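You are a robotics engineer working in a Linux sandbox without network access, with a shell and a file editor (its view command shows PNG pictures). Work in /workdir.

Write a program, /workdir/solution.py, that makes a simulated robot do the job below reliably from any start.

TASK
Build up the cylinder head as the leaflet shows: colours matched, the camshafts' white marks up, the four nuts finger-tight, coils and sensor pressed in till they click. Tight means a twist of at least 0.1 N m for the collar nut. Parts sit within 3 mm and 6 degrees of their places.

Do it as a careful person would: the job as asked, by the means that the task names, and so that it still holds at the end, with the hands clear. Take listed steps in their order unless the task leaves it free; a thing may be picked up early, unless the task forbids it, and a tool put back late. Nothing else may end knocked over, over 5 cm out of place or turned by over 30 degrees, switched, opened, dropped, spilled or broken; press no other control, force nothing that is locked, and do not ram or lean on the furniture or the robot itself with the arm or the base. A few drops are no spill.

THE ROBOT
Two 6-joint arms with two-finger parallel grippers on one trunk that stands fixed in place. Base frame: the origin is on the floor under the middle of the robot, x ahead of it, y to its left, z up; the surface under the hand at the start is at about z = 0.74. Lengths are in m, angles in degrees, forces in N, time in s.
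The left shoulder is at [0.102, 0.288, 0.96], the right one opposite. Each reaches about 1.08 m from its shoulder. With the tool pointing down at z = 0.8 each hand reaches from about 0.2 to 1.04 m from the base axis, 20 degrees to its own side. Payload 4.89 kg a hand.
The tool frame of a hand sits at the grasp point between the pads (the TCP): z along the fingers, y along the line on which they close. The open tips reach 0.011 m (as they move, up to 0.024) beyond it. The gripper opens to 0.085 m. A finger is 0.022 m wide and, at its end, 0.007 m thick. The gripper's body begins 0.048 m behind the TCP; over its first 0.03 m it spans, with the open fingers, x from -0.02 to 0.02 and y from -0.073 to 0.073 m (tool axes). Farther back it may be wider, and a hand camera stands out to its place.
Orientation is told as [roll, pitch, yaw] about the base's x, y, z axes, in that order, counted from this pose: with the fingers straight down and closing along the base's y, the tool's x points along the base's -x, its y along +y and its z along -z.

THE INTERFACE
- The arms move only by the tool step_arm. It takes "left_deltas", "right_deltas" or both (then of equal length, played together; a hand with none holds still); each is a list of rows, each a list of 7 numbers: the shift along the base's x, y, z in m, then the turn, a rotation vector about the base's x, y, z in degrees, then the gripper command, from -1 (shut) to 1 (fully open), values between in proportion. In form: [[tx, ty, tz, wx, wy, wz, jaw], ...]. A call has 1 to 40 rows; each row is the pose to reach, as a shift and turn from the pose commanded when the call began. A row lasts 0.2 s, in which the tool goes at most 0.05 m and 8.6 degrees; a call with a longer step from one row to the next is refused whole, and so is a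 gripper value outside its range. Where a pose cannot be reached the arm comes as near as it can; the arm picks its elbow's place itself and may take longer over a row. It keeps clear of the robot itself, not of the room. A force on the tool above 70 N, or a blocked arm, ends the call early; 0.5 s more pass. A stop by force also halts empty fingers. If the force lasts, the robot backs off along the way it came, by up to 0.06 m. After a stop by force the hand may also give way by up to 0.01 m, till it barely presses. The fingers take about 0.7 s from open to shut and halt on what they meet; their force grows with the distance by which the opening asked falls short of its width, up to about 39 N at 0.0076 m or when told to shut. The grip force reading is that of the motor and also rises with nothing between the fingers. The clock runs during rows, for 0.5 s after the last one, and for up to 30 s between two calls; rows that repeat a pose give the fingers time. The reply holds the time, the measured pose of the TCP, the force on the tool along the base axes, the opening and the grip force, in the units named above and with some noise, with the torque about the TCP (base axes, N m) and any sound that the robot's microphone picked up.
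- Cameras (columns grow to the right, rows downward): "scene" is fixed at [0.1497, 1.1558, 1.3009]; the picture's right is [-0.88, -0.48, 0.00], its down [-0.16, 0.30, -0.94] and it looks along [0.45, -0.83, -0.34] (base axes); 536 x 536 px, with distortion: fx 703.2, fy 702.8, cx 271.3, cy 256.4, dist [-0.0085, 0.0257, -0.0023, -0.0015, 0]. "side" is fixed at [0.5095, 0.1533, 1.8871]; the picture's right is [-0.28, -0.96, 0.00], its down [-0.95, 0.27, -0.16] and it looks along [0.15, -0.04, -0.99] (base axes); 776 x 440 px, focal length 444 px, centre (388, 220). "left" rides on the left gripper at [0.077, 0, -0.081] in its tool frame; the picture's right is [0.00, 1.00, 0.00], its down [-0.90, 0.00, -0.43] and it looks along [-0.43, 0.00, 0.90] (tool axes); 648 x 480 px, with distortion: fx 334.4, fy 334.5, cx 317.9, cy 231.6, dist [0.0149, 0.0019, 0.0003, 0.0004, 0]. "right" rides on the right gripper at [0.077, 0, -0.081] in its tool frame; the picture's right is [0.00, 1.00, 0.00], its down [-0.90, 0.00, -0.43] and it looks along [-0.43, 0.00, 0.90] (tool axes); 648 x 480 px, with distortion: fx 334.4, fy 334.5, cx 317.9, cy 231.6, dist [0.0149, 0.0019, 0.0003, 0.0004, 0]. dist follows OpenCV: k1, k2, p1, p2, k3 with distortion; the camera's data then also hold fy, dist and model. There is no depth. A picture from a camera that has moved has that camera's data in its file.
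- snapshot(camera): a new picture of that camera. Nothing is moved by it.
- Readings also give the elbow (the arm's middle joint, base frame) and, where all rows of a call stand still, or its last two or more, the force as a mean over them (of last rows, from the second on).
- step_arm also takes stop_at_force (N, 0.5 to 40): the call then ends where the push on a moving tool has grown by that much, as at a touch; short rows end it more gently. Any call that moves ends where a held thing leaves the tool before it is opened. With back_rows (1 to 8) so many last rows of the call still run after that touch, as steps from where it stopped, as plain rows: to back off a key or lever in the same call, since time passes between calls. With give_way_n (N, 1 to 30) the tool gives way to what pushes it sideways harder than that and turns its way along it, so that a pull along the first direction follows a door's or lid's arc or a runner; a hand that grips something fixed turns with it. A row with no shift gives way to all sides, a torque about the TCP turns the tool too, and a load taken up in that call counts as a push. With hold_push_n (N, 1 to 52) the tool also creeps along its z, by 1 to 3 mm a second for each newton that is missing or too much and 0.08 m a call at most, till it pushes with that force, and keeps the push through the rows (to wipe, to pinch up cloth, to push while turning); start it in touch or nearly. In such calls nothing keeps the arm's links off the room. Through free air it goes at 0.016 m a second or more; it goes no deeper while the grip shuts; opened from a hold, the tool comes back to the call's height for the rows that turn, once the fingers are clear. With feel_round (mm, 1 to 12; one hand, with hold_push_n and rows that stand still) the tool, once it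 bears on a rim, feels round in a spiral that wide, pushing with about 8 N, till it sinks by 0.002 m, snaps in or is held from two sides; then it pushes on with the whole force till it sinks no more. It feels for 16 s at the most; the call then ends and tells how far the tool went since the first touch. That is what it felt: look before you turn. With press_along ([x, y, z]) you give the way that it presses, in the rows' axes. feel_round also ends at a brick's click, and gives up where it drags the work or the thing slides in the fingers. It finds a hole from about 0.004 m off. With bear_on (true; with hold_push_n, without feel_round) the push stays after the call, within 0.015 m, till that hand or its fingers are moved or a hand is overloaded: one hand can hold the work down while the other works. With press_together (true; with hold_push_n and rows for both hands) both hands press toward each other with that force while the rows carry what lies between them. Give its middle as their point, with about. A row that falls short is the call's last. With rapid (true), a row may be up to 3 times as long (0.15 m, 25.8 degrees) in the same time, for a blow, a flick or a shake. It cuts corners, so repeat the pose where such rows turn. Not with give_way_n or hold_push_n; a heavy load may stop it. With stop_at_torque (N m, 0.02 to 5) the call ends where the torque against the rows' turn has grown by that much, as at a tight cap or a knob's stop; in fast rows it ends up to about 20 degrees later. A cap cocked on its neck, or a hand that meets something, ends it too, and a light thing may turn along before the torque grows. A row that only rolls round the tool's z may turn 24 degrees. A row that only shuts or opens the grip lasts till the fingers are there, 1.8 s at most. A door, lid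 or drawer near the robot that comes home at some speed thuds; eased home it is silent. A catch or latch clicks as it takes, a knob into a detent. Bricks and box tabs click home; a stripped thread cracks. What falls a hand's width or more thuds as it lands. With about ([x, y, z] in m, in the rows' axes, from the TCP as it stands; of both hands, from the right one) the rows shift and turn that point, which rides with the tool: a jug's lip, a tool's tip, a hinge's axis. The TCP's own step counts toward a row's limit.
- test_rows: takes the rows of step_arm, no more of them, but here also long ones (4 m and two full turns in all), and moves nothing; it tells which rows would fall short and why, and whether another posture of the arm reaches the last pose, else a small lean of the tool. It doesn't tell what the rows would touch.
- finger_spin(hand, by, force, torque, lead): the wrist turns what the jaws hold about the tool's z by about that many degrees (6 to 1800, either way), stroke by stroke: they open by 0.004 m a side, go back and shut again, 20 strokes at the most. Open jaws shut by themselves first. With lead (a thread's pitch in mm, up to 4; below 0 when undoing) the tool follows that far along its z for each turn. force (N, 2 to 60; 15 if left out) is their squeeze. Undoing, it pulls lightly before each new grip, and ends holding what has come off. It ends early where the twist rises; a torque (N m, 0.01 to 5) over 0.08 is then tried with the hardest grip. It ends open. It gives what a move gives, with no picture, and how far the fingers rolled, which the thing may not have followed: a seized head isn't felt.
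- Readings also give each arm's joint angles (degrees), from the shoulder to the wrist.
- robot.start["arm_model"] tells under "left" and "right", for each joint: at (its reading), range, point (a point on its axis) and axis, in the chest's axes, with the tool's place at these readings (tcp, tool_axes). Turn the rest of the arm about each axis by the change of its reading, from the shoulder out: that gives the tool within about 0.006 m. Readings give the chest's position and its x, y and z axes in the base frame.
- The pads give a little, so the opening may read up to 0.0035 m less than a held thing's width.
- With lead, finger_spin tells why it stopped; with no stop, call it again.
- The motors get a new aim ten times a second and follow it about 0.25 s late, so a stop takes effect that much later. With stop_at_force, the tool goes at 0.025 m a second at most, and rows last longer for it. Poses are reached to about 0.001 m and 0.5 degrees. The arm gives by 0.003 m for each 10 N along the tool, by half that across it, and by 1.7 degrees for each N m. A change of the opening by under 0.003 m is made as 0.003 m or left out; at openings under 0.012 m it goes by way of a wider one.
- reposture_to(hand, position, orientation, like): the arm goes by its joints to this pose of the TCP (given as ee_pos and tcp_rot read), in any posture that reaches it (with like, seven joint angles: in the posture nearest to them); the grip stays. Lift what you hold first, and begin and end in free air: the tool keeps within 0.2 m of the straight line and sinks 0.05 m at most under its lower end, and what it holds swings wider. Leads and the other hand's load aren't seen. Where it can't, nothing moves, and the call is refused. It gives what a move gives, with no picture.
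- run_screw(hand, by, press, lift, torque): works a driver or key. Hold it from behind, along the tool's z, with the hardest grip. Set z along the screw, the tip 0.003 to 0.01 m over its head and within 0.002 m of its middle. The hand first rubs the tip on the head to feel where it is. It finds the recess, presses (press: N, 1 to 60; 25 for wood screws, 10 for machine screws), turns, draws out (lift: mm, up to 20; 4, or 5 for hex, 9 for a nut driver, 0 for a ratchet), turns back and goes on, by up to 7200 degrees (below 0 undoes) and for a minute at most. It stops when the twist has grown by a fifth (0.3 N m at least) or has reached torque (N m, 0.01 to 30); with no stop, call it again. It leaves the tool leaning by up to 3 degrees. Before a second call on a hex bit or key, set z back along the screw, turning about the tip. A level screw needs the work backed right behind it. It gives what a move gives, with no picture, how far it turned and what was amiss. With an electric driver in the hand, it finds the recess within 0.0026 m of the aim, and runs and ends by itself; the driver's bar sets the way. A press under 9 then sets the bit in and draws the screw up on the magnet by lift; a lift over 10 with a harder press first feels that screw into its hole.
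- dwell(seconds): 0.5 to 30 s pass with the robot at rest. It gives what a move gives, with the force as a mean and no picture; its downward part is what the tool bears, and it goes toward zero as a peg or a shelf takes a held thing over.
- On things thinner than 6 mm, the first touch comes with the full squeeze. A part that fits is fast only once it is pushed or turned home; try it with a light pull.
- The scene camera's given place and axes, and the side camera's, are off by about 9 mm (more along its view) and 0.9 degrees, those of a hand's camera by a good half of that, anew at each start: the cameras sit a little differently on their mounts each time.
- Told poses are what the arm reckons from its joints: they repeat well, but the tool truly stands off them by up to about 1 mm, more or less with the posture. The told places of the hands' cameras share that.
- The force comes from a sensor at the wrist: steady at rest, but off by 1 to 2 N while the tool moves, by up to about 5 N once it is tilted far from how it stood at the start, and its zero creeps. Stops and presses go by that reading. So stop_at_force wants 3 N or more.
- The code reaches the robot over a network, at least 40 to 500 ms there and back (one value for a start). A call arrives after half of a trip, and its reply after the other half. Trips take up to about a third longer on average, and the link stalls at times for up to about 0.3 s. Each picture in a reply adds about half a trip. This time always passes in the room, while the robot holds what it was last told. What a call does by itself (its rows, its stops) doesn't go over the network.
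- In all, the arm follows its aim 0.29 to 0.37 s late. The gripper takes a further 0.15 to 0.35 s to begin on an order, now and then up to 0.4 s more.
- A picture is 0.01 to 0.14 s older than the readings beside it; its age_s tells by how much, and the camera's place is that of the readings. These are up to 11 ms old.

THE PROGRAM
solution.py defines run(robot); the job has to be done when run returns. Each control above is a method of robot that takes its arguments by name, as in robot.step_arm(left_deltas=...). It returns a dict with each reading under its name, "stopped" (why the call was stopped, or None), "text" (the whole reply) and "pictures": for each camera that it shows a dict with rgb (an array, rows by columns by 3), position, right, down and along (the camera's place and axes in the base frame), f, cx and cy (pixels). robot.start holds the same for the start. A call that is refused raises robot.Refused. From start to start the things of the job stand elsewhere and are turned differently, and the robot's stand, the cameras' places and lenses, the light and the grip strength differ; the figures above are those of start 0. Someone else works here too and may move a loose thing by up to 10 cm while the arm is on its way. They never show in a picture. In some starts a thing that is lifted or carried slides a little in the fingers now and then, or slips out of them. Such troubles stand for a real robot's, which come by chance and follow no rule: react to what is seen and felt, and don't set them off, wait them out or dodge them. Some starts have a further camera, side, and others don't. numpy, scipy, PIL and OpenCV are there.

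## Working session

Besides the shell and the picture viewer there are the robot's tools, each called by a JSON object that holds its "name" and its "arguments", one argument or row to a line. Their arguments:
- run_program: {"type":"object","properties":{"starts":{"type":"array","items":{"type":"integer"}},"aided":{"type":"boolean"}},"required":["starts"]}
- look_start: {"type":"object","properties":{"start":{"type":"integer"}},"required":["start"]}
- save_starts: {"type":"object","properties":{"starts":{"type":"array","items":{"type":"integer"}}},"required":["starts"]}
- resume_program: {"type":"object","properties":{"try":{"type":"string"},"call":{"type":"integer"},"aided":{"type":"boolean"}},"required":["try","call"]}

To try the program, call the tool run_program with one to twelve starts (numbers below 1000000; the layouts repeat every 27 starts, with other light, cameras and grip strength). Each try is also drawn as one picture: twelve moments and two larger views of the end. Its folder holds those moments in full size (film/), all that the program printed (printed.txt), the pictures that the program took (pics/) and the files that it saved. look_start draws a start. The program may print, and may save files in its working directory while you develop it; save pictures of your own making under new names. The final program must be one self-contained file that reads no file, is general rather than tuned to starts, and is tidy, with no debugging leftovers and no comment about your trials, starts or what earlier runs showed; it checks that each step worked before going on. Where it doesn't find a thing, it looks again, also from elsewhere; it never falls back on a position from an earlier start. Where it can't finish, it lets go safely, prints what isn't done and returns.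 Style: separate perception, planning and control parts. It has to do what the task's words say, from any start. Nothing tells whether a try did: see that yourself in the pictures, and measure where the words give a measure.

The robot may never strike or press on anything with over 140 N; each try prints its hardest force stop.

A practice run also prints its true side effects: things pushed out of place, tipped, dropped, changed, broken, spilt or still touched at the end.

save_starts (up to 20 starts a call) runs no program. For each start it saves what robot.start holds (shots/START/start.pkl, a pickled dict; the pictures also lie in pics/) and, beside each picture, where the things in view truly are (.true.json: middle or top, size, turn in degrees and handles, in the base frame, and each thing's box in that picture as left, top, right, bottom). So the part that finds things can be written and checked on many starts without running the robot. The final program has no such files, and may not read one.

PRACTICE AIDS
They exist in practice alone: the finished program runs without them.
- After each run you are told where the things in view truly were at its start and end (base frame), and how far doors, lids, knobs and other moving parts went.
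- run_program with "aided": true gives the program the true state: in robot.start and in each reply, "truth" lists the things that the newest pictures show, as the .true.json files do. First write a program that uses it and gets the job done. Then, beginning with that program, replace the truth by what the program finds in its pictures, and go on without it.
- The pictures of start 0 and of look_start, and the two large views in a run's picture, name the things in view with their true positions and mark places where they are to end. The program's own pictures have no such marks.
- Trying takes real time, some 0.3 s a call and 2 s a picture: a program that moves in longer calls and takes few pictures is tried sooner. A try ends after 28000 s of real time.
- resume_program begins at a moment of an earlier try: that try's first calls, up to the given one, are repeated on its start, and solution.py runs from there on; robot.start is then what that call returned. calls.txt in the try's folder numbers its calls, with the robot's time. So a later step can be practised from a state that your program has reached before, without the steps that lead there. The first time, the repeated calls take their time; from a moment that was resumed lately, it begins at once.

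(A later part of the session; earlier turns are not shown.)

```bash
cd /workdir && cat src/56_grasps.py src/60_arm.py
```

```text
def grasp(point, pitch, width, cost, lead=0.0, aside=0.0, frame=np.eye(3)):
    """A way to hold a part: the tool's pose in the part's frame, the part's width there and a cost.

    The pads close along the frame's y, and the fingers point along its -z, turned by pitch about y.
    The fingertips reach lead mm beyond the point, and the point lies aside mm off their middle.
    """
    R = frame @ turn(EY, pitch) @ TOOL_DOWN
    return pose(np.array(point) * MM + R @ [-aside * MM, 0, lead * MM - fingertip(width * MM)], R), width * MM, cost


def upright_grasps(width, lows, pitches):
    """Grasps of a round part from above, with the fingertips' lower corners at these heights and costs."""
    return [grasp((0, 0, low + (11 - abs(aside)) * abs(np.sin(np.radians(pitch)))), pitch, width,
                  cost + (pitch / 22) ** 2, aside=aside)
            for low, cost in lows for pitch in pitches for aside in [np.clip(pitch / 6, -6, 6)]]


def both_ways(angles):
    return sorted({sign * angle for angle in angles for sign in (-1, 1)})


class Handling:
    """How a kind of part is held and fitted.

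    spins are the turns about its z that leave it as it is, and skews the angles by which the pads may
    meet it askew. It enters its seat from entry mm above, under a push in N, and is in once it stands
    less than stand mm above. A move that costs more than fair is better made by way of the bench.
    """

    def __init__(self, grasps, spins, entry, fair, skews=(0,), release=6.0, push=8.0, stand=2.0, free_turn=False):
        holds, widths, costs = zip(*grasps)
        self.holds, self.widths, self.costs = np.array(holds), np.array(widths), np.array(costs)
        self.spins, self.entry, self.skews = pose(R=turn(EZ, np.array(spins, float))), entry * MM, np.array(skews, float)
        self.fair, self.release, self.push, self.stand, self.free_turn = fair, release * MM, push, stand * MM, free_turn


ALL_ROUND = range(0, 360, 15)
SIDEWAYS = turn(EY, 90)


def tappet_handling(width):
    grasps = upright_grasps(width, [(16.3, 0.0), (8, 0.3)], both_ways([0, 12, 24, 36, 46]))
    grasps += [grasp((0, 0, 17), pitch, width, 2.5, aside=aside) for pitch in both_ways([0, 6]) for aside in (-7, 0, 7)]
    grasps += [grasp((0, 0, 12), pitch, width, 3.0, 6) for pitch in both_ways([90])]
    return Handling(grasps, ALL_ROUND, 15, 2.8, both_ways([0, 10, 20]))


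def camshaft_handling():
    return Handling([grasp((0, 0, 0), pitch, 18.4, (wrap(roll) / 30) ** 2 + (pitch / 14) ** 2 + (8 - lead) / 6, lead,
                           frame=turn(EZ, roll) @ SIDEWAYS @ turn(EZ, flip))
                     for roll in both_ways([0, 5, 10, 16, 24, 34, 46, 60]) for pitch in both_ways([0, 5, 15])
                     for flip in (0, 180) for lead in (7, 4.5)], [0], 10, 4.0, release=3.5)


def bridge_handling():
    return Handling([grasp((0, along, low + 11 * abs(np.sin(np.radians(pitch)))), pitch, 20,
                           (pitch / 22) ** 2 + abs(along) / 25 + (along / 40) ** 4 + low / 15, frame=turn(EZ, 90))
                     for pitch in both_ways([0, 12, 24, 36]) for along in both_ways([0, 22, 45, 60]) for low in (12.3, 8, 4)],
                    [0, 180], STUD_TOP - WALL_TOP, 3.6, both_ways([0, 8, 16, 24, 32]), push=6.0, stand=2.5)


def stem_handling(width, start, middle, entry, stem, along_stem):
    """For a part that lies on the bench and goes upright into a hole."""
    grasps = [grasp((0, 0, start), pitch, width, (pitch / 40) ** 2) for pitch in both_ways([0, 15, 30, 37, 45, 52])]
    grasps += [grasp((0, 0, middle), pitch, width, 1.0, 5) for pitch in both_ways([65, 78, 90, 102, 115, 128])]
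    grasps += [grasp((0, 0, z), pitch, stem, 4.0 + 1 / lead, lead)
               for z in along_stem for pitch in both_ways([65, 90, 115]) for lead in (2, 4)]
    return Handling(grasps, ALL_ROUND, entry, 4.8, both_ways([0, 12, 24]), push=6.0, stand=4.0)


HANDLING = {TAPPETS["blue"]: tappet_handling(28), TAPPETS["red"]: tappet_handling(25),
            CAMSHAFTS["blue"]: camshaft_handling(), CAMSHAFTS["red"]: camshaft_handling(), BRIDGE: bridge_handling(),
            NUT: Handling(upright_grasps(14.4, [(5, 0.0)], both_ways([0, 12, 24, 36, 46])), ALL_ROUND, 9.5, 3.0,
                          push=4.0, stand=8.7, free_turn=True),
            SENSOR: stem_handling(23.6, 24.5, 29, 20, 14, ()), COIL: stem_handling(30, 78, 85, 29, 19.5, (12, 28, 45, 62))}


class Move:
    """A planned transfer of a part by one arm: the tool's pose in the part's frame at both ends."""

    def __init__(self, arm, cost, hold, width, take, opening, goal):
        self.arm, self.cost, self.hold, self.width = arm, cost, hold, width
        self.take, self.opening, self.goal = take, opening, goal


def rate(arm, poses, opening, obstacles, rise):
    """The costs of coming down to these tool poses from this much higher; infinite where it can't be done."""
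    planner, body = arm.planner, hand_body(round(opening, 3))
    costs = np.full(len(poses), np.inf)
    lean = angle_between(poses[:, :3, 2], -EZ)
    keep = np.flatnonzero((lean < 66) & planner.reaches(poses) & planner.reaches(shifted(poses, rise * EZ), 2 * MM))
    room = np.full(len(poses), 4 * MM)
    for height in np.unique([0.0, 0.008, 0.018, 0.032, 0.05, max(rise, 0.05)]):
        if len(keep):
            path = planner.drawn_in(shifted(poses[keep], height * EZ), 2 * MM)
            room[keep] = np.minimum(room[keep], planner.clearance(path, body, obstacles, 4 * MM))
            keep = keep[room[keep] > -1.2 * MM]
    joints, spare, _ = arm.kinematics.solve(poses[keep])
    costs[keep] = (lean[keep] / 50 + (1 - room[keep] / (4 * MM)) / 2 + np.maximum(-room[keep], 0) / MM
                   + np.maximum(0.04 - spare, 0) / 0.06
                   + np.abs(joints[:, 5]) / 400 + np.maximum(np.abs(joints[:, 5]) - 150, 0) / 40)
    return costs


class Choices:
    """The cheapest tool pose for each way to hold a part that lies at T, worked out when first asked for."""

    def __init__(self, arm, kind, T, obstacles, taking, seated=False):
        self.arm, self.handling, self.T, self.obstacles = arm, HANDLING[kind], T, obstacles
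        self.taking, self.seated, self.known = taking, seated, {}
        self.own = moved(kind.solids, T)

    def __getitem__(self, style):
        if style not in self.known:
            self.known[style] = self.taken(style) if self.taking else self.left(style)
        return self.known[style]

    def taken(self, style):
        handling, width = self.handling, self.handling.widths[style]
        pads = pose((fingertip(width) - 4 * MM) * EZ)
        skews = pads @ pose(R=turn(EX, handling.skews)) @ inverse(pads)
        spins = np.repeat(handling.spins, len(skews), axis=0)
        poses = self.T @ spins @ handling.holds[style] @ np.tile(skews, (len(handling.spins), 1, 1))
        extra = np.tile((handling.skews / 9) ** 2, len(handling.spins))
        options = []
        for gap, cost in ((16 * MM, 0.0), (9 * MM, 0.6), (5 * MM, 2.0)):
            costs = rate(self.arm, poses, width + gap, self.obstacles + self.own, 0.02) + extra + cost
            best = np.argmin(costs)
            options.append((costs[best], self.T @ spins[best], poses[best], width + gap))
            if costs[best] < 1.0 + cost:
                break
        return min(options, key=lambda option: option[0])

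    def left(self, style):
        handling, hold = self.handling, self.handling.holds[style]
        poses = self.T @ handling.spins @ hold
        rise = handling.entry + 0.012 if self.seated else 0.02
        costs = rate(self.arm, poses, handling.widths[style] + handling.release, self.obstacles, rise)
        costs += self.seated * (angle_between(poses[:, :3, 2], -EZ) / 50) ** 2
        if self.seated and handling.free_turn:
            costs += np.abs(self.arm.kinematics.solve(poses)[0][:, 5]) / 100 + (np.inf if abs(hold[2, 2]) < 0.999 else 0)
        best = np.argmin(costs)
        return costs[best], self.T @ handling.spins[best]


def cheapest_move(picks, drops, limit=np.inf):
    """The cheapest transfer between two sets of choices of one arm, or None."""
    handling, best = picks.handling, None
    for style in np.argsort(handling.costs, kind="stable"):
        cost = handling.costs[style]
        if cost >= limit:
            break
        if cost + drops[style][0] < limit and cost + drops[style][0] + picks[style][0] < limit:
            limit = cost + drops[style][0] + picks[style][0]
            _, T, take, opening = picks[style]
            best = Move(picks.arm, limit, handling.holds[style], handling.widths[style], take, opening, drops[style][1])
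    return best


def surroundings(scene, arms, arm, *without):
    """What an arm has to keep clear of while the other one is parked."""
    return scene.obstacles(*without) + [solid for other in arms if other is not arm for solid in other.solids(other.parking)]


def plan_press(scene, arms, thing):
    """The arm and its tool pose with the shut fingertips on top of a part that sits home; or None."""
    top = place(scene.head @ thing.seat.pose, (thing.kind.skin[:, 2].max() + fingertip(0.0)) * EZ)
    poses = pose(top, turn(EZ, np.array(ALL_ROUND, float)) @ TOOL_DOWN)
    for arm in arms:
        costs = rate(arm, poses, 0.0, surroundings(scene, arms, arm, thing), 0.02)
        if np.isfinite(costs.min()):
            return arm, poses[np.argmin(costs + np.abs(arm.kinematics.solve(poses)[0][:, 5] - arm.wrist) / 400)]
    return None


def plan_move(scene, arms, thing, seat):
    """The transfer that brings a part to its seat, or else to a place on the bench from which it gets there better.

    Gives the move and whether it ends at the seat; None if the part can't be taken.
    """
    kind = thing.kind

    def choices(T, taking, seated=False):
        return {arm: Choices(arm, kind, T, surroundings(scene, arms, arm, thing), taking, seated) for arm in arms}

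    picks, seats = choices(thing.pose, True), choices(seat, False, True)

    def cheapest(sources, targets, limit):
        best = None
        for arm in arms:
            best = cheapest_move(sources[arm], targets[arm], best.cost - 0.3 if best else limit) or best
        return best

    direct = cheapest(picks, seats, np.inf)
    if direct and direct.cost < HANDLING[kind].fair:
        return direct, True
    best, total = None, direct.cost - 1.0 if direct else np.inf
    for T in stopovers(scene, arms, thing):
        first = cheapest(picks, choices(T, False), np.inf)
        second = first and cheapest(choices(T, True), seats, total)
        if second and second.cost + first.cost / 5 < total:
            best, total = first, second.cost + first.cost / 5
            if second.cost < HANDLING[kind].fair - 1.0:
                break
    return (best, False) if best else direct and (direct, True)


def plan_put_down(scene, arms, arm, thing, hold, width):
    """A pose on the bench in which the arm can leave the part as it holds it."""
    handling, obstacles = HANDLING[thing.kind], surroundings(scene, arms, arm, thing)
    for T in stopovers(scene, [arm], thing):
        poses = T @ handling.spins
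        costs = rate(arm, poses @ hold, width + handling.release, obstacles, 0.02)
        if np.isfinite(costs.min()):
            return poses[np.argmin(costs)]
    return None


def stopovers(scene, arms, thing):
    """Poses on free parts of the bench in which a part may be put down, the handiest first."""
    kind = thing.kind
    rest = kind.rests[1 if kind in CAMSHAFTS.values() else 0]
    spots = scene.free_spots(0.035)
    if not len(spots):
        return
    reach = np.array([np.linalg.norm((spots - arm.kinematics.shoulder)[:, :2], axis=1) for arm in arms])
    solids = scene.solids(thing)
    room = np.min([solid.distance(spots + 0.01 * EZ) for solid in solids], axis=0)
    costs = np.abs(reach.max(0) - 0.6) / 0.15 - np.minimum(room, 0.09) / 0.03
    for _ in range(5):
        spot = spots[np.argmin(costs)]
        costs[np.linalg.norm(spots - spot, axis=1) < 0.08] += 10
        for yaw in [0] if rest[2, 2] > 0.9 and kind is not BRIDGE else range(0, 360, 45):
            T = pose(spot, turn(EZ, yaw)) @ pose(-place(rest, kind.middle) * [1, 1, 0]) @ rest
            points = place(T, kind.skin)
            if (min(solid.distance(points).min() for solid in solids) > 0.015
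                    and all(cv2.pointPolygonTest(scene.bench, tuple(p[:2]), True) > 0.02 for p in points[::5])):
                yield T


class Seat:
    """A part's place in the head."""

    def __init__(self, name, kind, x, y, z, R=np.eye(3)):
        self.name, self.kind, self.pose = name, kind, pose(np.array([x, y, z]) * MM, R)


def assembly_steps():
    """The seats in the leaflet's order."""
    steps = [Seat(f"{colour} tappet {i + 1}", TAPPETS[colour], x, ROW_Y[colour], -15)
             for colour in ROW_Y for i, x in enumerate(BORE_X)]
    steps += [Seat(f"{colour} camshaft", CAMSHAFTS[colour], 0, ROW_Y[colour], WALL_TOP, np.array([EZ, -EY, EX]).T)
              for colour in ROW_Y]
    steps += [Seat(f"bridge {i + 1}", BRIDGE, x, 0, WALL_TOP) for i, x in enumerate(WALL_X)]
    steps += [Seat(f"nut {i + 1}", NUT, x, y, WALL_TOP + 20) for i, (x, y, _) in enumerate(grid(WALL_X, STUD_Y, [0]))]
    steps += [Seat("sensor", SENSOR, 0, 0, BOSS_TOP - 20)]
    return steps + [Seat(f"coil {i + 1}", COIL, x, 0, -29) for i, x in enumerate(WELL_X)]


# ======================================================================================
# CONTROL: one arm with its gripper and camera
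# ======================================================================================

class Trouble(Exception):
    """A step did not work as planned."""


class Arm:
    def __init__(self, robot, side):
        self.robot, self.side = robot, side
        self.kinematics = Kinematics(robot.start, side)
        self.planner = Planner(self.kinematics)
        outward = turn(EZ, 45 * np.sign(self.kinematics.shoulder[1]))
        self.parking = pose(self.kinematics.shoulder + outward @ [0.38, 0, 0.22], outward @ TOOL_DOWN)
        self.offset, self.clicked = np.zeros(3), False
        self.take_in(robot.start)
        self.asked = self.opening
        self.mount = inverse(self.pose) @ camera_frame(robot.start["pictures"][side])
        self.gains = np.ones(3)
        self.load = ()

    def take_in(self, reply, aim=None):
        """Keeps the readings. Rows count from the commanded pose, which is not told: aim is the estimate of it."""
        def reading(name):
            return np.array(reply[f"{self.side}_{name}"], float)
        rotation = Rotation.from_euler("xyz", reading("tcp_rot"), degrees=True).as_matrix()
        self.pose = pose(reading("ee_pos") + self.offset, rotation @ TOOL_DOWN)
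        self.force, self.torque = reading("force"), reading("ft_torque")
        self.opening = float(np.clip(reading("grip_width"), 0.0, FINGER_OPEN))
        self.clicked |= any(sound in str(reply.get("heard")) for sound in ("snap", "click"))
        self.reply = reply  #dev
        if aim is None or not np.less(apart(aim, self.pose), (1.6 * MM, 1.0)).all():
            aim = self.pose
        self.aim = between(aim, self.pose, 0.15)

    def follow(self, poses, opening=None, hold=0, **options):
        """Moves through the poses, one to a row. Gives the reason if the motion was stopped."""
        if opening is not None:
            self.asked = opening
        jaw = float(np.clip(2 * self.asked / FINGER_OPEN - 1, -1, 1))
        poses = np.concatenate([poses, np.repeat(poses[-1:], hold, axis=0)])
        while len(poses):
            turns = turn_vector(poses[:, :3, :3] @ self.aim[:3, :3].T)
            count = min(40, *np.flatnonzero(np.linalg.norm(turns, axis=1) > 165) + 1, len(poses))
            rows = np.column_stack([poses[:, :3, 3] - self.aim[:3, 3], turns, np.full(len(poses), jaw)])
            reply = self.robot.step_arm(**{f"{self.side}_deltas": rows[:count].tolist()}, **options)
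            self.take_in(reply, None if reply["stopped"] else poses[count - 1])
            poses = poses[count:]
            if reply["stopped"]:
                return reply["stopped"]
            if len(poses) and not np.less(apart(self.aim, poses[0]), (0.049, 8.5)).all():
                return "the arm fell short"
        return None

    def slide(self, target, step=0.03, **options):
        return self.follow(glide(self.aim, target, step=step), **options)

    def rise(self, height, step=0.015):
        return self.follow(self.planner.drawn_in(glide(self.aim, shifted(self.aim, height * EZ), step=step), 2 * MM))

    def settle(self, target, within=0.35 * MM):
        """Goes to the target, and takes out the level distance that the joints' friction leaves."""
        self.slide(target, hold=1)
        for _ in range(3):
            miss = (target[:3, 3] - self.pose[:3, 3]) * [1, 1, 0]
            if np.linalg.norm(miss) < within or self.follow(shifted(self.aim, 0.6 * miss)[None]):
                break

    def feel_down(self, depth, force, step):
        """Goes straight down by at most this depth, in steps. Tells whether something was met on the way."""
        drops = np.linspace(0, depth, int(np.ceil(depth / step)) + 1)[1:]
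        return bool(self.follow(shifted(np.tile(self.aim, (len(drops), 1, 1)), -drops[:, None] * EZ), stop_at_force=force))

    def press(self, force, rows=3, **options):
        """Pushes straight down with this force."""
        return self.follow(self.aim[None], hold=rows - 1, hold_push_n=force, press_along=[0, 0, -1], **options)

    def spin(self, angle, **options):
        """Turns what the fingers hold, stroke by stroke. Gives how far, and whether the twist stopped it."""
        reply = self.robot.finger_spin(hand=self.side, by=angle, lead=np.sign(angle) * THREAD_PITCH / MM, **options)
        self.take_in(reply)
        self.asked = self.opening
        return reply["fingers rolled"], reply["stopped"]

    def grip(self, opening):
        self.follow(self.aim[None], opening)

    @property
    def wrist(self):
        return self.kinematics.solve(self.pose)[0][5]

    def body(self):
        return hand_body(round(max(self.opening, self.asked), 3), self.load, 3 * MM)

    def solids(self, T):
        """The room that this arm takes up with its tool at T, for the other one to keep out of."""
        points = [self.kinematics.shoulder, *self.kinematics.solve(T)[2], T[:3, 3]]
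        return [bar((a - 0.07 * unit(b - a)) / MM, (b + 0.07 * unit(b - a)) / MM, 100) for a, b in zip(points, points[1:])]

    def look(self):
        view = View(self.robot.snapshot(camera=self.side)["pictures"][self.side])
        view.arm, view.told_tool, view.opening = self, shifted(self.pose, -self.offset), self.opening
        return self.corrected(view)

    def corrected(self, view):
        """A view of this arm's camera, given what is known by now of the camera and the arm."""
        tips, links, _ = hand_solids(view.opening)
        view.tool = shifted(view.told_tool, self.offset)
        view.frame, view.screens = view.tool @ self.mount, moved(tips + links, view.tool)
        view.balance(self.gains)
        return view

    def shift_by(self, offset):
        """Takes into account that the tool truly stands this far off its told place."""
        self.pose, self.aim = shifted(np.array([self.pose, self.aim]), offset - self.offset)
        self.offset = offset
```

```bash
cd /workdir && cat src/70_lookout.py src/80_job.py
```

```text
# ======================================================================================
# CONTROL: getting to know the bench
# ======================================================================================

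BENCH_LEVEL = 0.74
HEAD_SEARCH = [(0.72, -0.05), (0.55, -0.42), (0.55, 0.42), (0.45, -0.1), (0.9, -0.35), (0.9, 0.35), (0.25, -0.6), (0.25, 0.6)]
CALIBRATION_VIEWS = [(-150, 15), (-90, 42), (-30, 20), (25, 45), (85, 15), (145, 35)]


class Lookout:
    """Moves the arms, one at a time, and keeps the scene up to date."""

    def __init__(self, robot):
        self.robot = robot
        self.all_arms = [Arm(robot, side) for side in ("left", "right")]
        self.arms, self.active, self.scene = list(self.all_arms), None, None
        self.unknown = [box((-2000, 2000), (-2000, 2000), (0, BENCH_LEVEL / MM + 275))]

    def obstacles(self, arm, *without):
        others = [solid for other in self.all_arms if other is not arm for solid in other.solids(other.pose)]
        return others + self.unknown + (self.scene.obstacles(*without) if self.scene else [])

    def travel(self, arm, target, *without, opening=None, hold=1):
        self.use(arm)
        if opening is not None and opening > arm.asked:
            arm.asked = opening
        way = arm.planner.way(arm.aim, target, arm.body(), self.obstacles(arm, *without))
        if way is None:
            raise Trouble("no free way")
        stopped = arm.follow(way, opening, hold)
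        if stopped or apart(arm.pose, target)[0] > 4 * MM:
            raise Trouble(f"the {arm.side} arm did not get to its pose ({stopped})")

    def park(self, arm):
        self.active = arm
        self.travel(arm, arm.parking, hold=0)
        self.active = None

    def use(self, arm):
        if self.active not in (arm, None):
            self.park(self.active)
        self.active = arm

    def view_of(self, target, distances, arms=None, opening=None, **wishes):
        """A picture of the target by the arm that sees it best, or None if none can."""
        options = []
        for arm in arms or self.arms:
            found = best_view(arm, target, distances, self.unknown + (self.scene.obstacles() if self.scene else []), **wishes)
            if found:
                far = np.linalg.norm(target - arm.kinematics.shoulder)
                options.append((found[1] + 3 * far + 0.5 * (arm is not self.active), found[0], arm))
        if not options:
            return None
        _, T, arm = min(options, key=lambda option: option[0])
        self.travel(arm, T, opening=opening)
        return arm.look()

    def find_the_head(self):
        views = []
        for x, y in HEAD_SEARCH:
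            views += filter(None, [self.view_of(np.array([x, y, BENCH_LEVEL]), (0.5, 0.46, 0.42), slant=5)])
            fit = views and find_head(views[-1], BENCH_LEVEL + DECK_HEIGHT * MM)
            if fit:
                self.scene = Scene(fit.pose)
                return views
        raise Trouble("the cylinder head was not found")

    def scan(self, views, times, distances=(0.42, 0.46, 0.5)):
        """Adds views until they show each place in the zone this many times."""
        points = zone_points(self.scene.head, 30) + 0.01 * EZ
        local = place(inverse(self.scene.head), points) / MM
        points = points[(np.abs(local[:, 0]) < 500) & (local[:, 1] > -240) & (local[:, 1] < 370)]
        solids = self.scene.solids()
        points = points[np.min([solid.distance(points) for solid in solids], axis=0) > 8 * MM]
        if self.scene.bench is not None:
            points = points[[cv2.pointPolygonTest(self.scene.bench, tuple(point[:2]), True) > -0.02 for point in points]]
        distance, hopeless = np.linalg.norm(points[:, None] - points, axis=-1), np.zeros(len(points), bool)
        for _ in range(14):
            shown = sum(view.shows(points, solids, 20) & (angle_between(view.eye - points, EZ) < 42) for view in views)
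            wanted = (shown < times) & ~hopeless
            gains = wanted * (np.exp(-(distance / 0.14) ** 2) @ wanted)
            if gains.max() < 3:
                break
            handy = np.linalg.norm(points - (self.active or self.arms[0]).pose[:3, 3], axis=1)
            best = np.argmax(gains * np.exp(-handy / 0.4))
            hopeless |= distance[best] < 0.05
            views += filter(None, [self.view_of(points[best], distances, slant=5, avoid=[view.eye for view in views if times > 1])])
        return views

    def calibrate_cameras(self):
        """Finds each camera's true place on its hand, and the head's exact pose."""
        heads = {}
        for arm in sorted(self.all_arms, key=lambda arm: arm is not self.active):
            views, found = [], None
            for shift in (0, 25):
                for wrist, slant in CALIBRATION_VIEWS:
                    views += filter(None, [self.view_of(self.scene.head[:3, 3], (0.21, 0.25, 0.3), [arm], slant=slant, wrist=wrist + shift)])
                found = calibrate(views, arm.mount, self.scene.head)
                if found:
                    arm.mount, heads[arm] = found
                    arm.gains = white_balance([arm.corrected(view) for view in views], heads[arm])
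                    break
        if not heads:
            raise Trouble("the cameras could not be calibrated")
        self.arms, poses = list(heads), np.array(list(heads.values()))
        self.scene.head = pose(poses[:, :3, 3].mean(0), Rotation.from_matrix(poses[:, :3, :3]).mean().as_matrix())
        for arm in self.arms:
            arm.shift_by(self.scene.head[:3, 3] - heads[arm][:3, 3])

    def survey(self):
        for arm in self.all_arms:
            self.park(arm)
        views = self.scan(self.find_the_head(), 1)
        self.unknown = moved([box((-2000, 2000), (-2000, 2000), (-500, 55)), box((-2000, 2000), (190, 2000), (-500, 210))], self.scene.head)
        self.calibrate_cameras()
        views = [view.arm.corrected(view) for view in views if view.arm in self.arms]
        self.scene.search(views)
        for times in (2, 3):
            if any(self.scene.missing(kind) for kind in PARTS + [LEAFLET, BLOCK, CRADLE]):
                self.scene.search(self.scan(views, times))
        if not self.scene.missing(LEAFLET):
            self.unknown = []

    def look_for(self, kind, near):
        """Searches for a lost part, first round where it last was, then everywhere."""
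        views = []
        for distances in ((0.3, 0.34, 0.38), (0.4, 0.44, 0.36)):
            views += filter(None, [self.view_of(near, distances, opening=FINGER_OPEN, avoid=[view.eye for view in views])])
            self.scene.search(views)
            if not self.scene.missing(kind):
                return
        for times in (1, 2):
            self.scene.search(self.scan(views, times))
            if not self.scene.missing(kind):
                return
        raise Trouble(f"a {kind.name} can't be found")


# ======================================================================================
# CONTROL: taking, carrying and placing parts
# ======================================================================================

class Handler(Lookout):
    """Takes parts and puts them down. held is the part in the hand, and hold the tool's pose in that part's frame."""

    def __init__(self, robot):
        super().__init__(robot)
        self.held, self.hold, self.width = None, None, None

    def inspect(self, thing, move):
        """Looks at a part from close by, to take its pose anew."""
        arm, long = move.arm, thing.kind.radius > 0.07
        wrist = arm.kinematics.solve(move.take)[0][5]
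        views = []
        for slant in (10, 35) if thing.kind in CAMSHAFTS.values() else (10,):
            views += filter(None, [self.view_of(thing.middle, (0.23, 0.27, 0.32) if long else (0.19, 0.23, 0.28, 0.33), [arm], FINGER_OPEN,
                                                slant=slant, wrist=wrist, avoid=[view.eye for view in views])])
        before = thing.pose  #dev
        if views and not self.scene.track(thing, views):
            self.lose(thing)
        log('inspected', thing.kind.name, thing.pose[:3, 3] * 1000, 'moved', (thing.pose[:3, 3] - before[:3, 3]) * 1000, thing.pose[2, :3])  #dev
        return views

    def lose(self, thing):
        self.scene.things.remove(thing)
        self.look_for(thing.kind, thing.middle)
        raise Trouble(f"a {thing.kind.name} was not where it had been")

    def pick(self, thing, move, views):
        arm, relative = move.arm, inverse(thing.pose) @ move.take
        top = place(thing.pose, thing.kind.skin)[:, 2].max()
        rise = top + 0.022 - place(move.take, fingertip(move.width) * EZ)[2]
        self.travel(arm, arm.planner.drawn_in(shifted(move.take, rise * EZ), 4 * MM), opening=move.opening)
        before = thing.pose
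        view = arm.look()
        if view.shows(thing.middle[None], self.scene.solids(thing))[0] and not self.scene.track(thing, [view]):
            self.lose(thing)
        if not self.scene.track(thing, views + [view]) or apart(before, thing.pose)[0] > 2.5 * MM:
            raise Trouble(f"a {thing.kind.name} has moved")
        take = thing.pose @ relative
        log('last look', (thing.pose[:3, 3] - before[:3, 3]) * 1000)  #dev
        way = glide(arm.aim, shifted(take, (rise - 0.018) * EZ), step=0.02)
        if arm.follow(np.concatenate([way, glide(way[-1], take, step=0.005)]), stop_at_force=5):
            arm.rise(0.03)
            raise Trouble(f"the fingers met something at a {thing.kind.name}")
        arm.grip(0.0)
        self.held, self.hold, self.width, thing.seat = thing, move.hold, move.width, None
        arm.load = tuple(moved(thing.kind.solids, inverse(self.hold)))
        self.check_grip()
        arm.rise(0.035, 0.012)
        self.check_grip()

    def check_grip(self):
        """Makes sure that the part is in the fingers as meant; else lets go and looks for it."""
        arm, thing = self.active, self.held
        if not -4 * MM < arm.opening - self.width < 2 * MM:
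            log('GRIP', arm.opening, self.width)  #dev
            self.let_go(max(self.width, arm.opening) + 6 * MM)
            self.lose(thing)

    def let_go(self, opening):
        arm = self.active
        self.held.pose = arm.pose @ inverse(self.hold)
        arm.grip(opening)
        self.held, arm.load = None, ()
        arm.rise(0.045)

    def hover(self, goal, rise):
        """Carries the held part to this height above its goal and takes a new measure of how it is held."""
        arm = self.active
        self.travel(arm, shifted(goal @ self.hold, rise * EZ), self.held)
        self.check_grip()
        view = arm.look()
        hold, fit = held_pose(self.held.kind, self.hold, view, ())
        log('in hand', fit.x, 'q', round(fit.quality, 2), fit.count, 'doubt', fit.doubt)  #dev
        if fit.quality > 0.35:
            self.hold = hold
            arm.load = tuple(moved(self.held.kind.solids, inverse(hold)))
        return view

    def put_down(self, goal):
        arm = self.active
        self.hover(goal, 0.02)
        arm.slide(shifted(goal @ self.hold, 0.006 * EZ))
        arm.feel_down(0.012, 3.5, 1.2 * MM)
        self.let_go(self.width + HANDLING[self.held.kind].release)

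    def free_hand(self):
        """After a mishap, puts a part that is still held down on the bench."""
        if self.held:
            self.active.grip(0.0)
            self.check_grip()
            self.put_down(plan_put_down(self.scene, self.arms, self.active, self.held, self.hold, self.width))


# ======================================================================================
# CONTROL: the assembly
# ======================================================================================

NUT_TWIST = 0.25
PRESS_FORCES = (18, 28, 38, 50)


class Job(Handler):
    def lower_into(self, seat, goal):
        """Lowers the held part into its seat as far as it goes without force. Gives the tool's pose for the part at home."""
        arm, thing, handling = self.active, self.held, HANDLING[seat.kind]
        for _ in range(3):
            view = self.hover(goal, handling.entry + 0.008)
            head = self.scene.head_in(view, moved(thing.kind.solids, arm.pose @ inverse(self.hold)) + solids_of(t for t in self.scene.things if t is not thing))
            log('head seen off by', head is not None and (head[:3, 3] - self.scene.head[:3, 3]) * 1000)  #dev
            head = self.scene.head if head is None else head
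            home = shifted(goal, place(head, seat.pose[:3, 3]) - goal[:3, 3]) @ self.hold
            arm.settle(shifted(home, (handling.entry + 0.003) * EZ))
            arm.feel_down(handling.entry + 0.007, handling.push, 2 * MM)
            self.check_grip()
            log('lowered', (arm.pose[:3, 3] - home[:3, 3]) * 1000, arm.force)  #dev
            if arm.pose[2, 3] - home[2, 3] > handling.stand:
                arm.press(10, feel_round=2.5)
                self.check_grip()
                log('FELT ROUND', (arm.pose[:3, 3] - home[:3, 3]) * 1000, arm.force)  #dev
            if arm.pose[2, 3] - home[2, 3] < handling.stand:
                return home
            arm.rise(handling.entry + 0.008 - (arm.pose[2, 3] - home[2, 3]))
        raise Trouble(f"the {seat.name} does not go in")

    def screw_down(self, home):
        arm, rolled = self.active, 0.0
        while rolled < 3000:
            angle, stopped = arm.spin(1200, torque=NUT_TWIST)
            rolled += max(angle, 100)
            if stopped:
                break
        log('spun', rolled, stopped, (arm.pose[:3, 3] - home[:3, 3]) * 1000)  #dev

    def press_home(self, thing):
        """Presses on top of a part with the shut fingers till it clicks."""
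        plan = plan_press(self.scene, sorted(self.arms, key=lambda arm: arm is not self.active), thing)
        if plan is None:
            raise Trouble(f"the {thing.seat.name} can't be pressed")
        arm, home = plan
        self.travel(arm, shifted(home, 0.014 * EZ), opening=0.0)
        arm.feel_down(0.018, 4, 2 * MM)
        log('touched', (arm.pose[:3, 3] - home[:3, 3]) * 1000)  #dev
        for force in PRESS_FORCES:
            arm.press(force)
            if arm.clicked:
                break
        log('pressed', force, arm.clicked, (arm.pose[:3, 3] - home[:3, 3]) * 1000)  #dev
        arm.rise(0.05)

    def insert(self, seat, goal):
        arm, thing = self.active, self.held
        arm.clicked = False
        home = self.lower_into(seat, goal)
        if seat.kind is NUT:
            self.screw_down(home)
        self.let_go(self.width + HANDLING[seat.kind].release)
        thing.pose, thing.seat = goal, seat
        if seat.kind in (SENSOR, COIL):
            self.press_home(thing)
        view = self.active.look()
        fit = refit(thing.kind, thing.pose, [view], self.scene.solids(thing), sway=2.0)
        log('seated', (fit.pose[:3, 3] - thing.pose[:3, 3]) * 1000, round(angle_between(fit.pose[:3, 2], goal[:3, 2]), 1), round(fit.quality, 2), fit.count)  #dev
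        if thing.kind in CAMSHAFTS.values(): log('roll', signed_angle(EZ, with_marks(thing.kind, fit.pose, [view], self.scene.solids(thing))[:3, 0], goal[:3, 2]))  #dev

    def next_part(self, seat):
        """The loose part of the seat's kind that is best taken next, with its move."""
        plans = []
        for thing in sorted(self.scene.loose(seat.kind), key=lambda thing: np.linalg.norm(thing.middle - self.scene.head[:3, 3])):
            plan = plan_move(self.scene, self.arms, thing, self.scene.head @ seat.pose)
            if plan and plan[1]:
                return thing, plan[0]
            plans += [(thing, plan[0])] if plan else []
        if not plans:
            raise Trouble(f"no {seat.kind.name} can be taken")
        return plans[0]

    def fill(self, seat):
        for _ in range(8):
            try:
                self.free_hand()
                thing, move = self.next_part(seat)
                views = self.inspect(thing, move)
                plan = plan_move(self.scene, self.arms, thing, self.scene.head @ seat.pose)
                if plan:
                    move, final = plan
                    log('==', seat.name, move.arm.side, 'cost', round(move.cost, 1), 'final', final, 'lean', round(angle_between(move.take[:3, 2], -EZ)))  #dev
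                    self.pick(thing, move, views)
                    if final:
                        return self.insert(seat, move.goal)
                    self.put_down(move.goal)
            except Trouble as trouble:
                log('TROUBLE', trouble)  #dev
        raise Trouble(f"the {seat.name} could not be fitted")


def run(robot):
    job = Job(robot)
    job.survey()
    for seat in assembly_steps():
        job.fill(seat)
    job.park(job.active)
```

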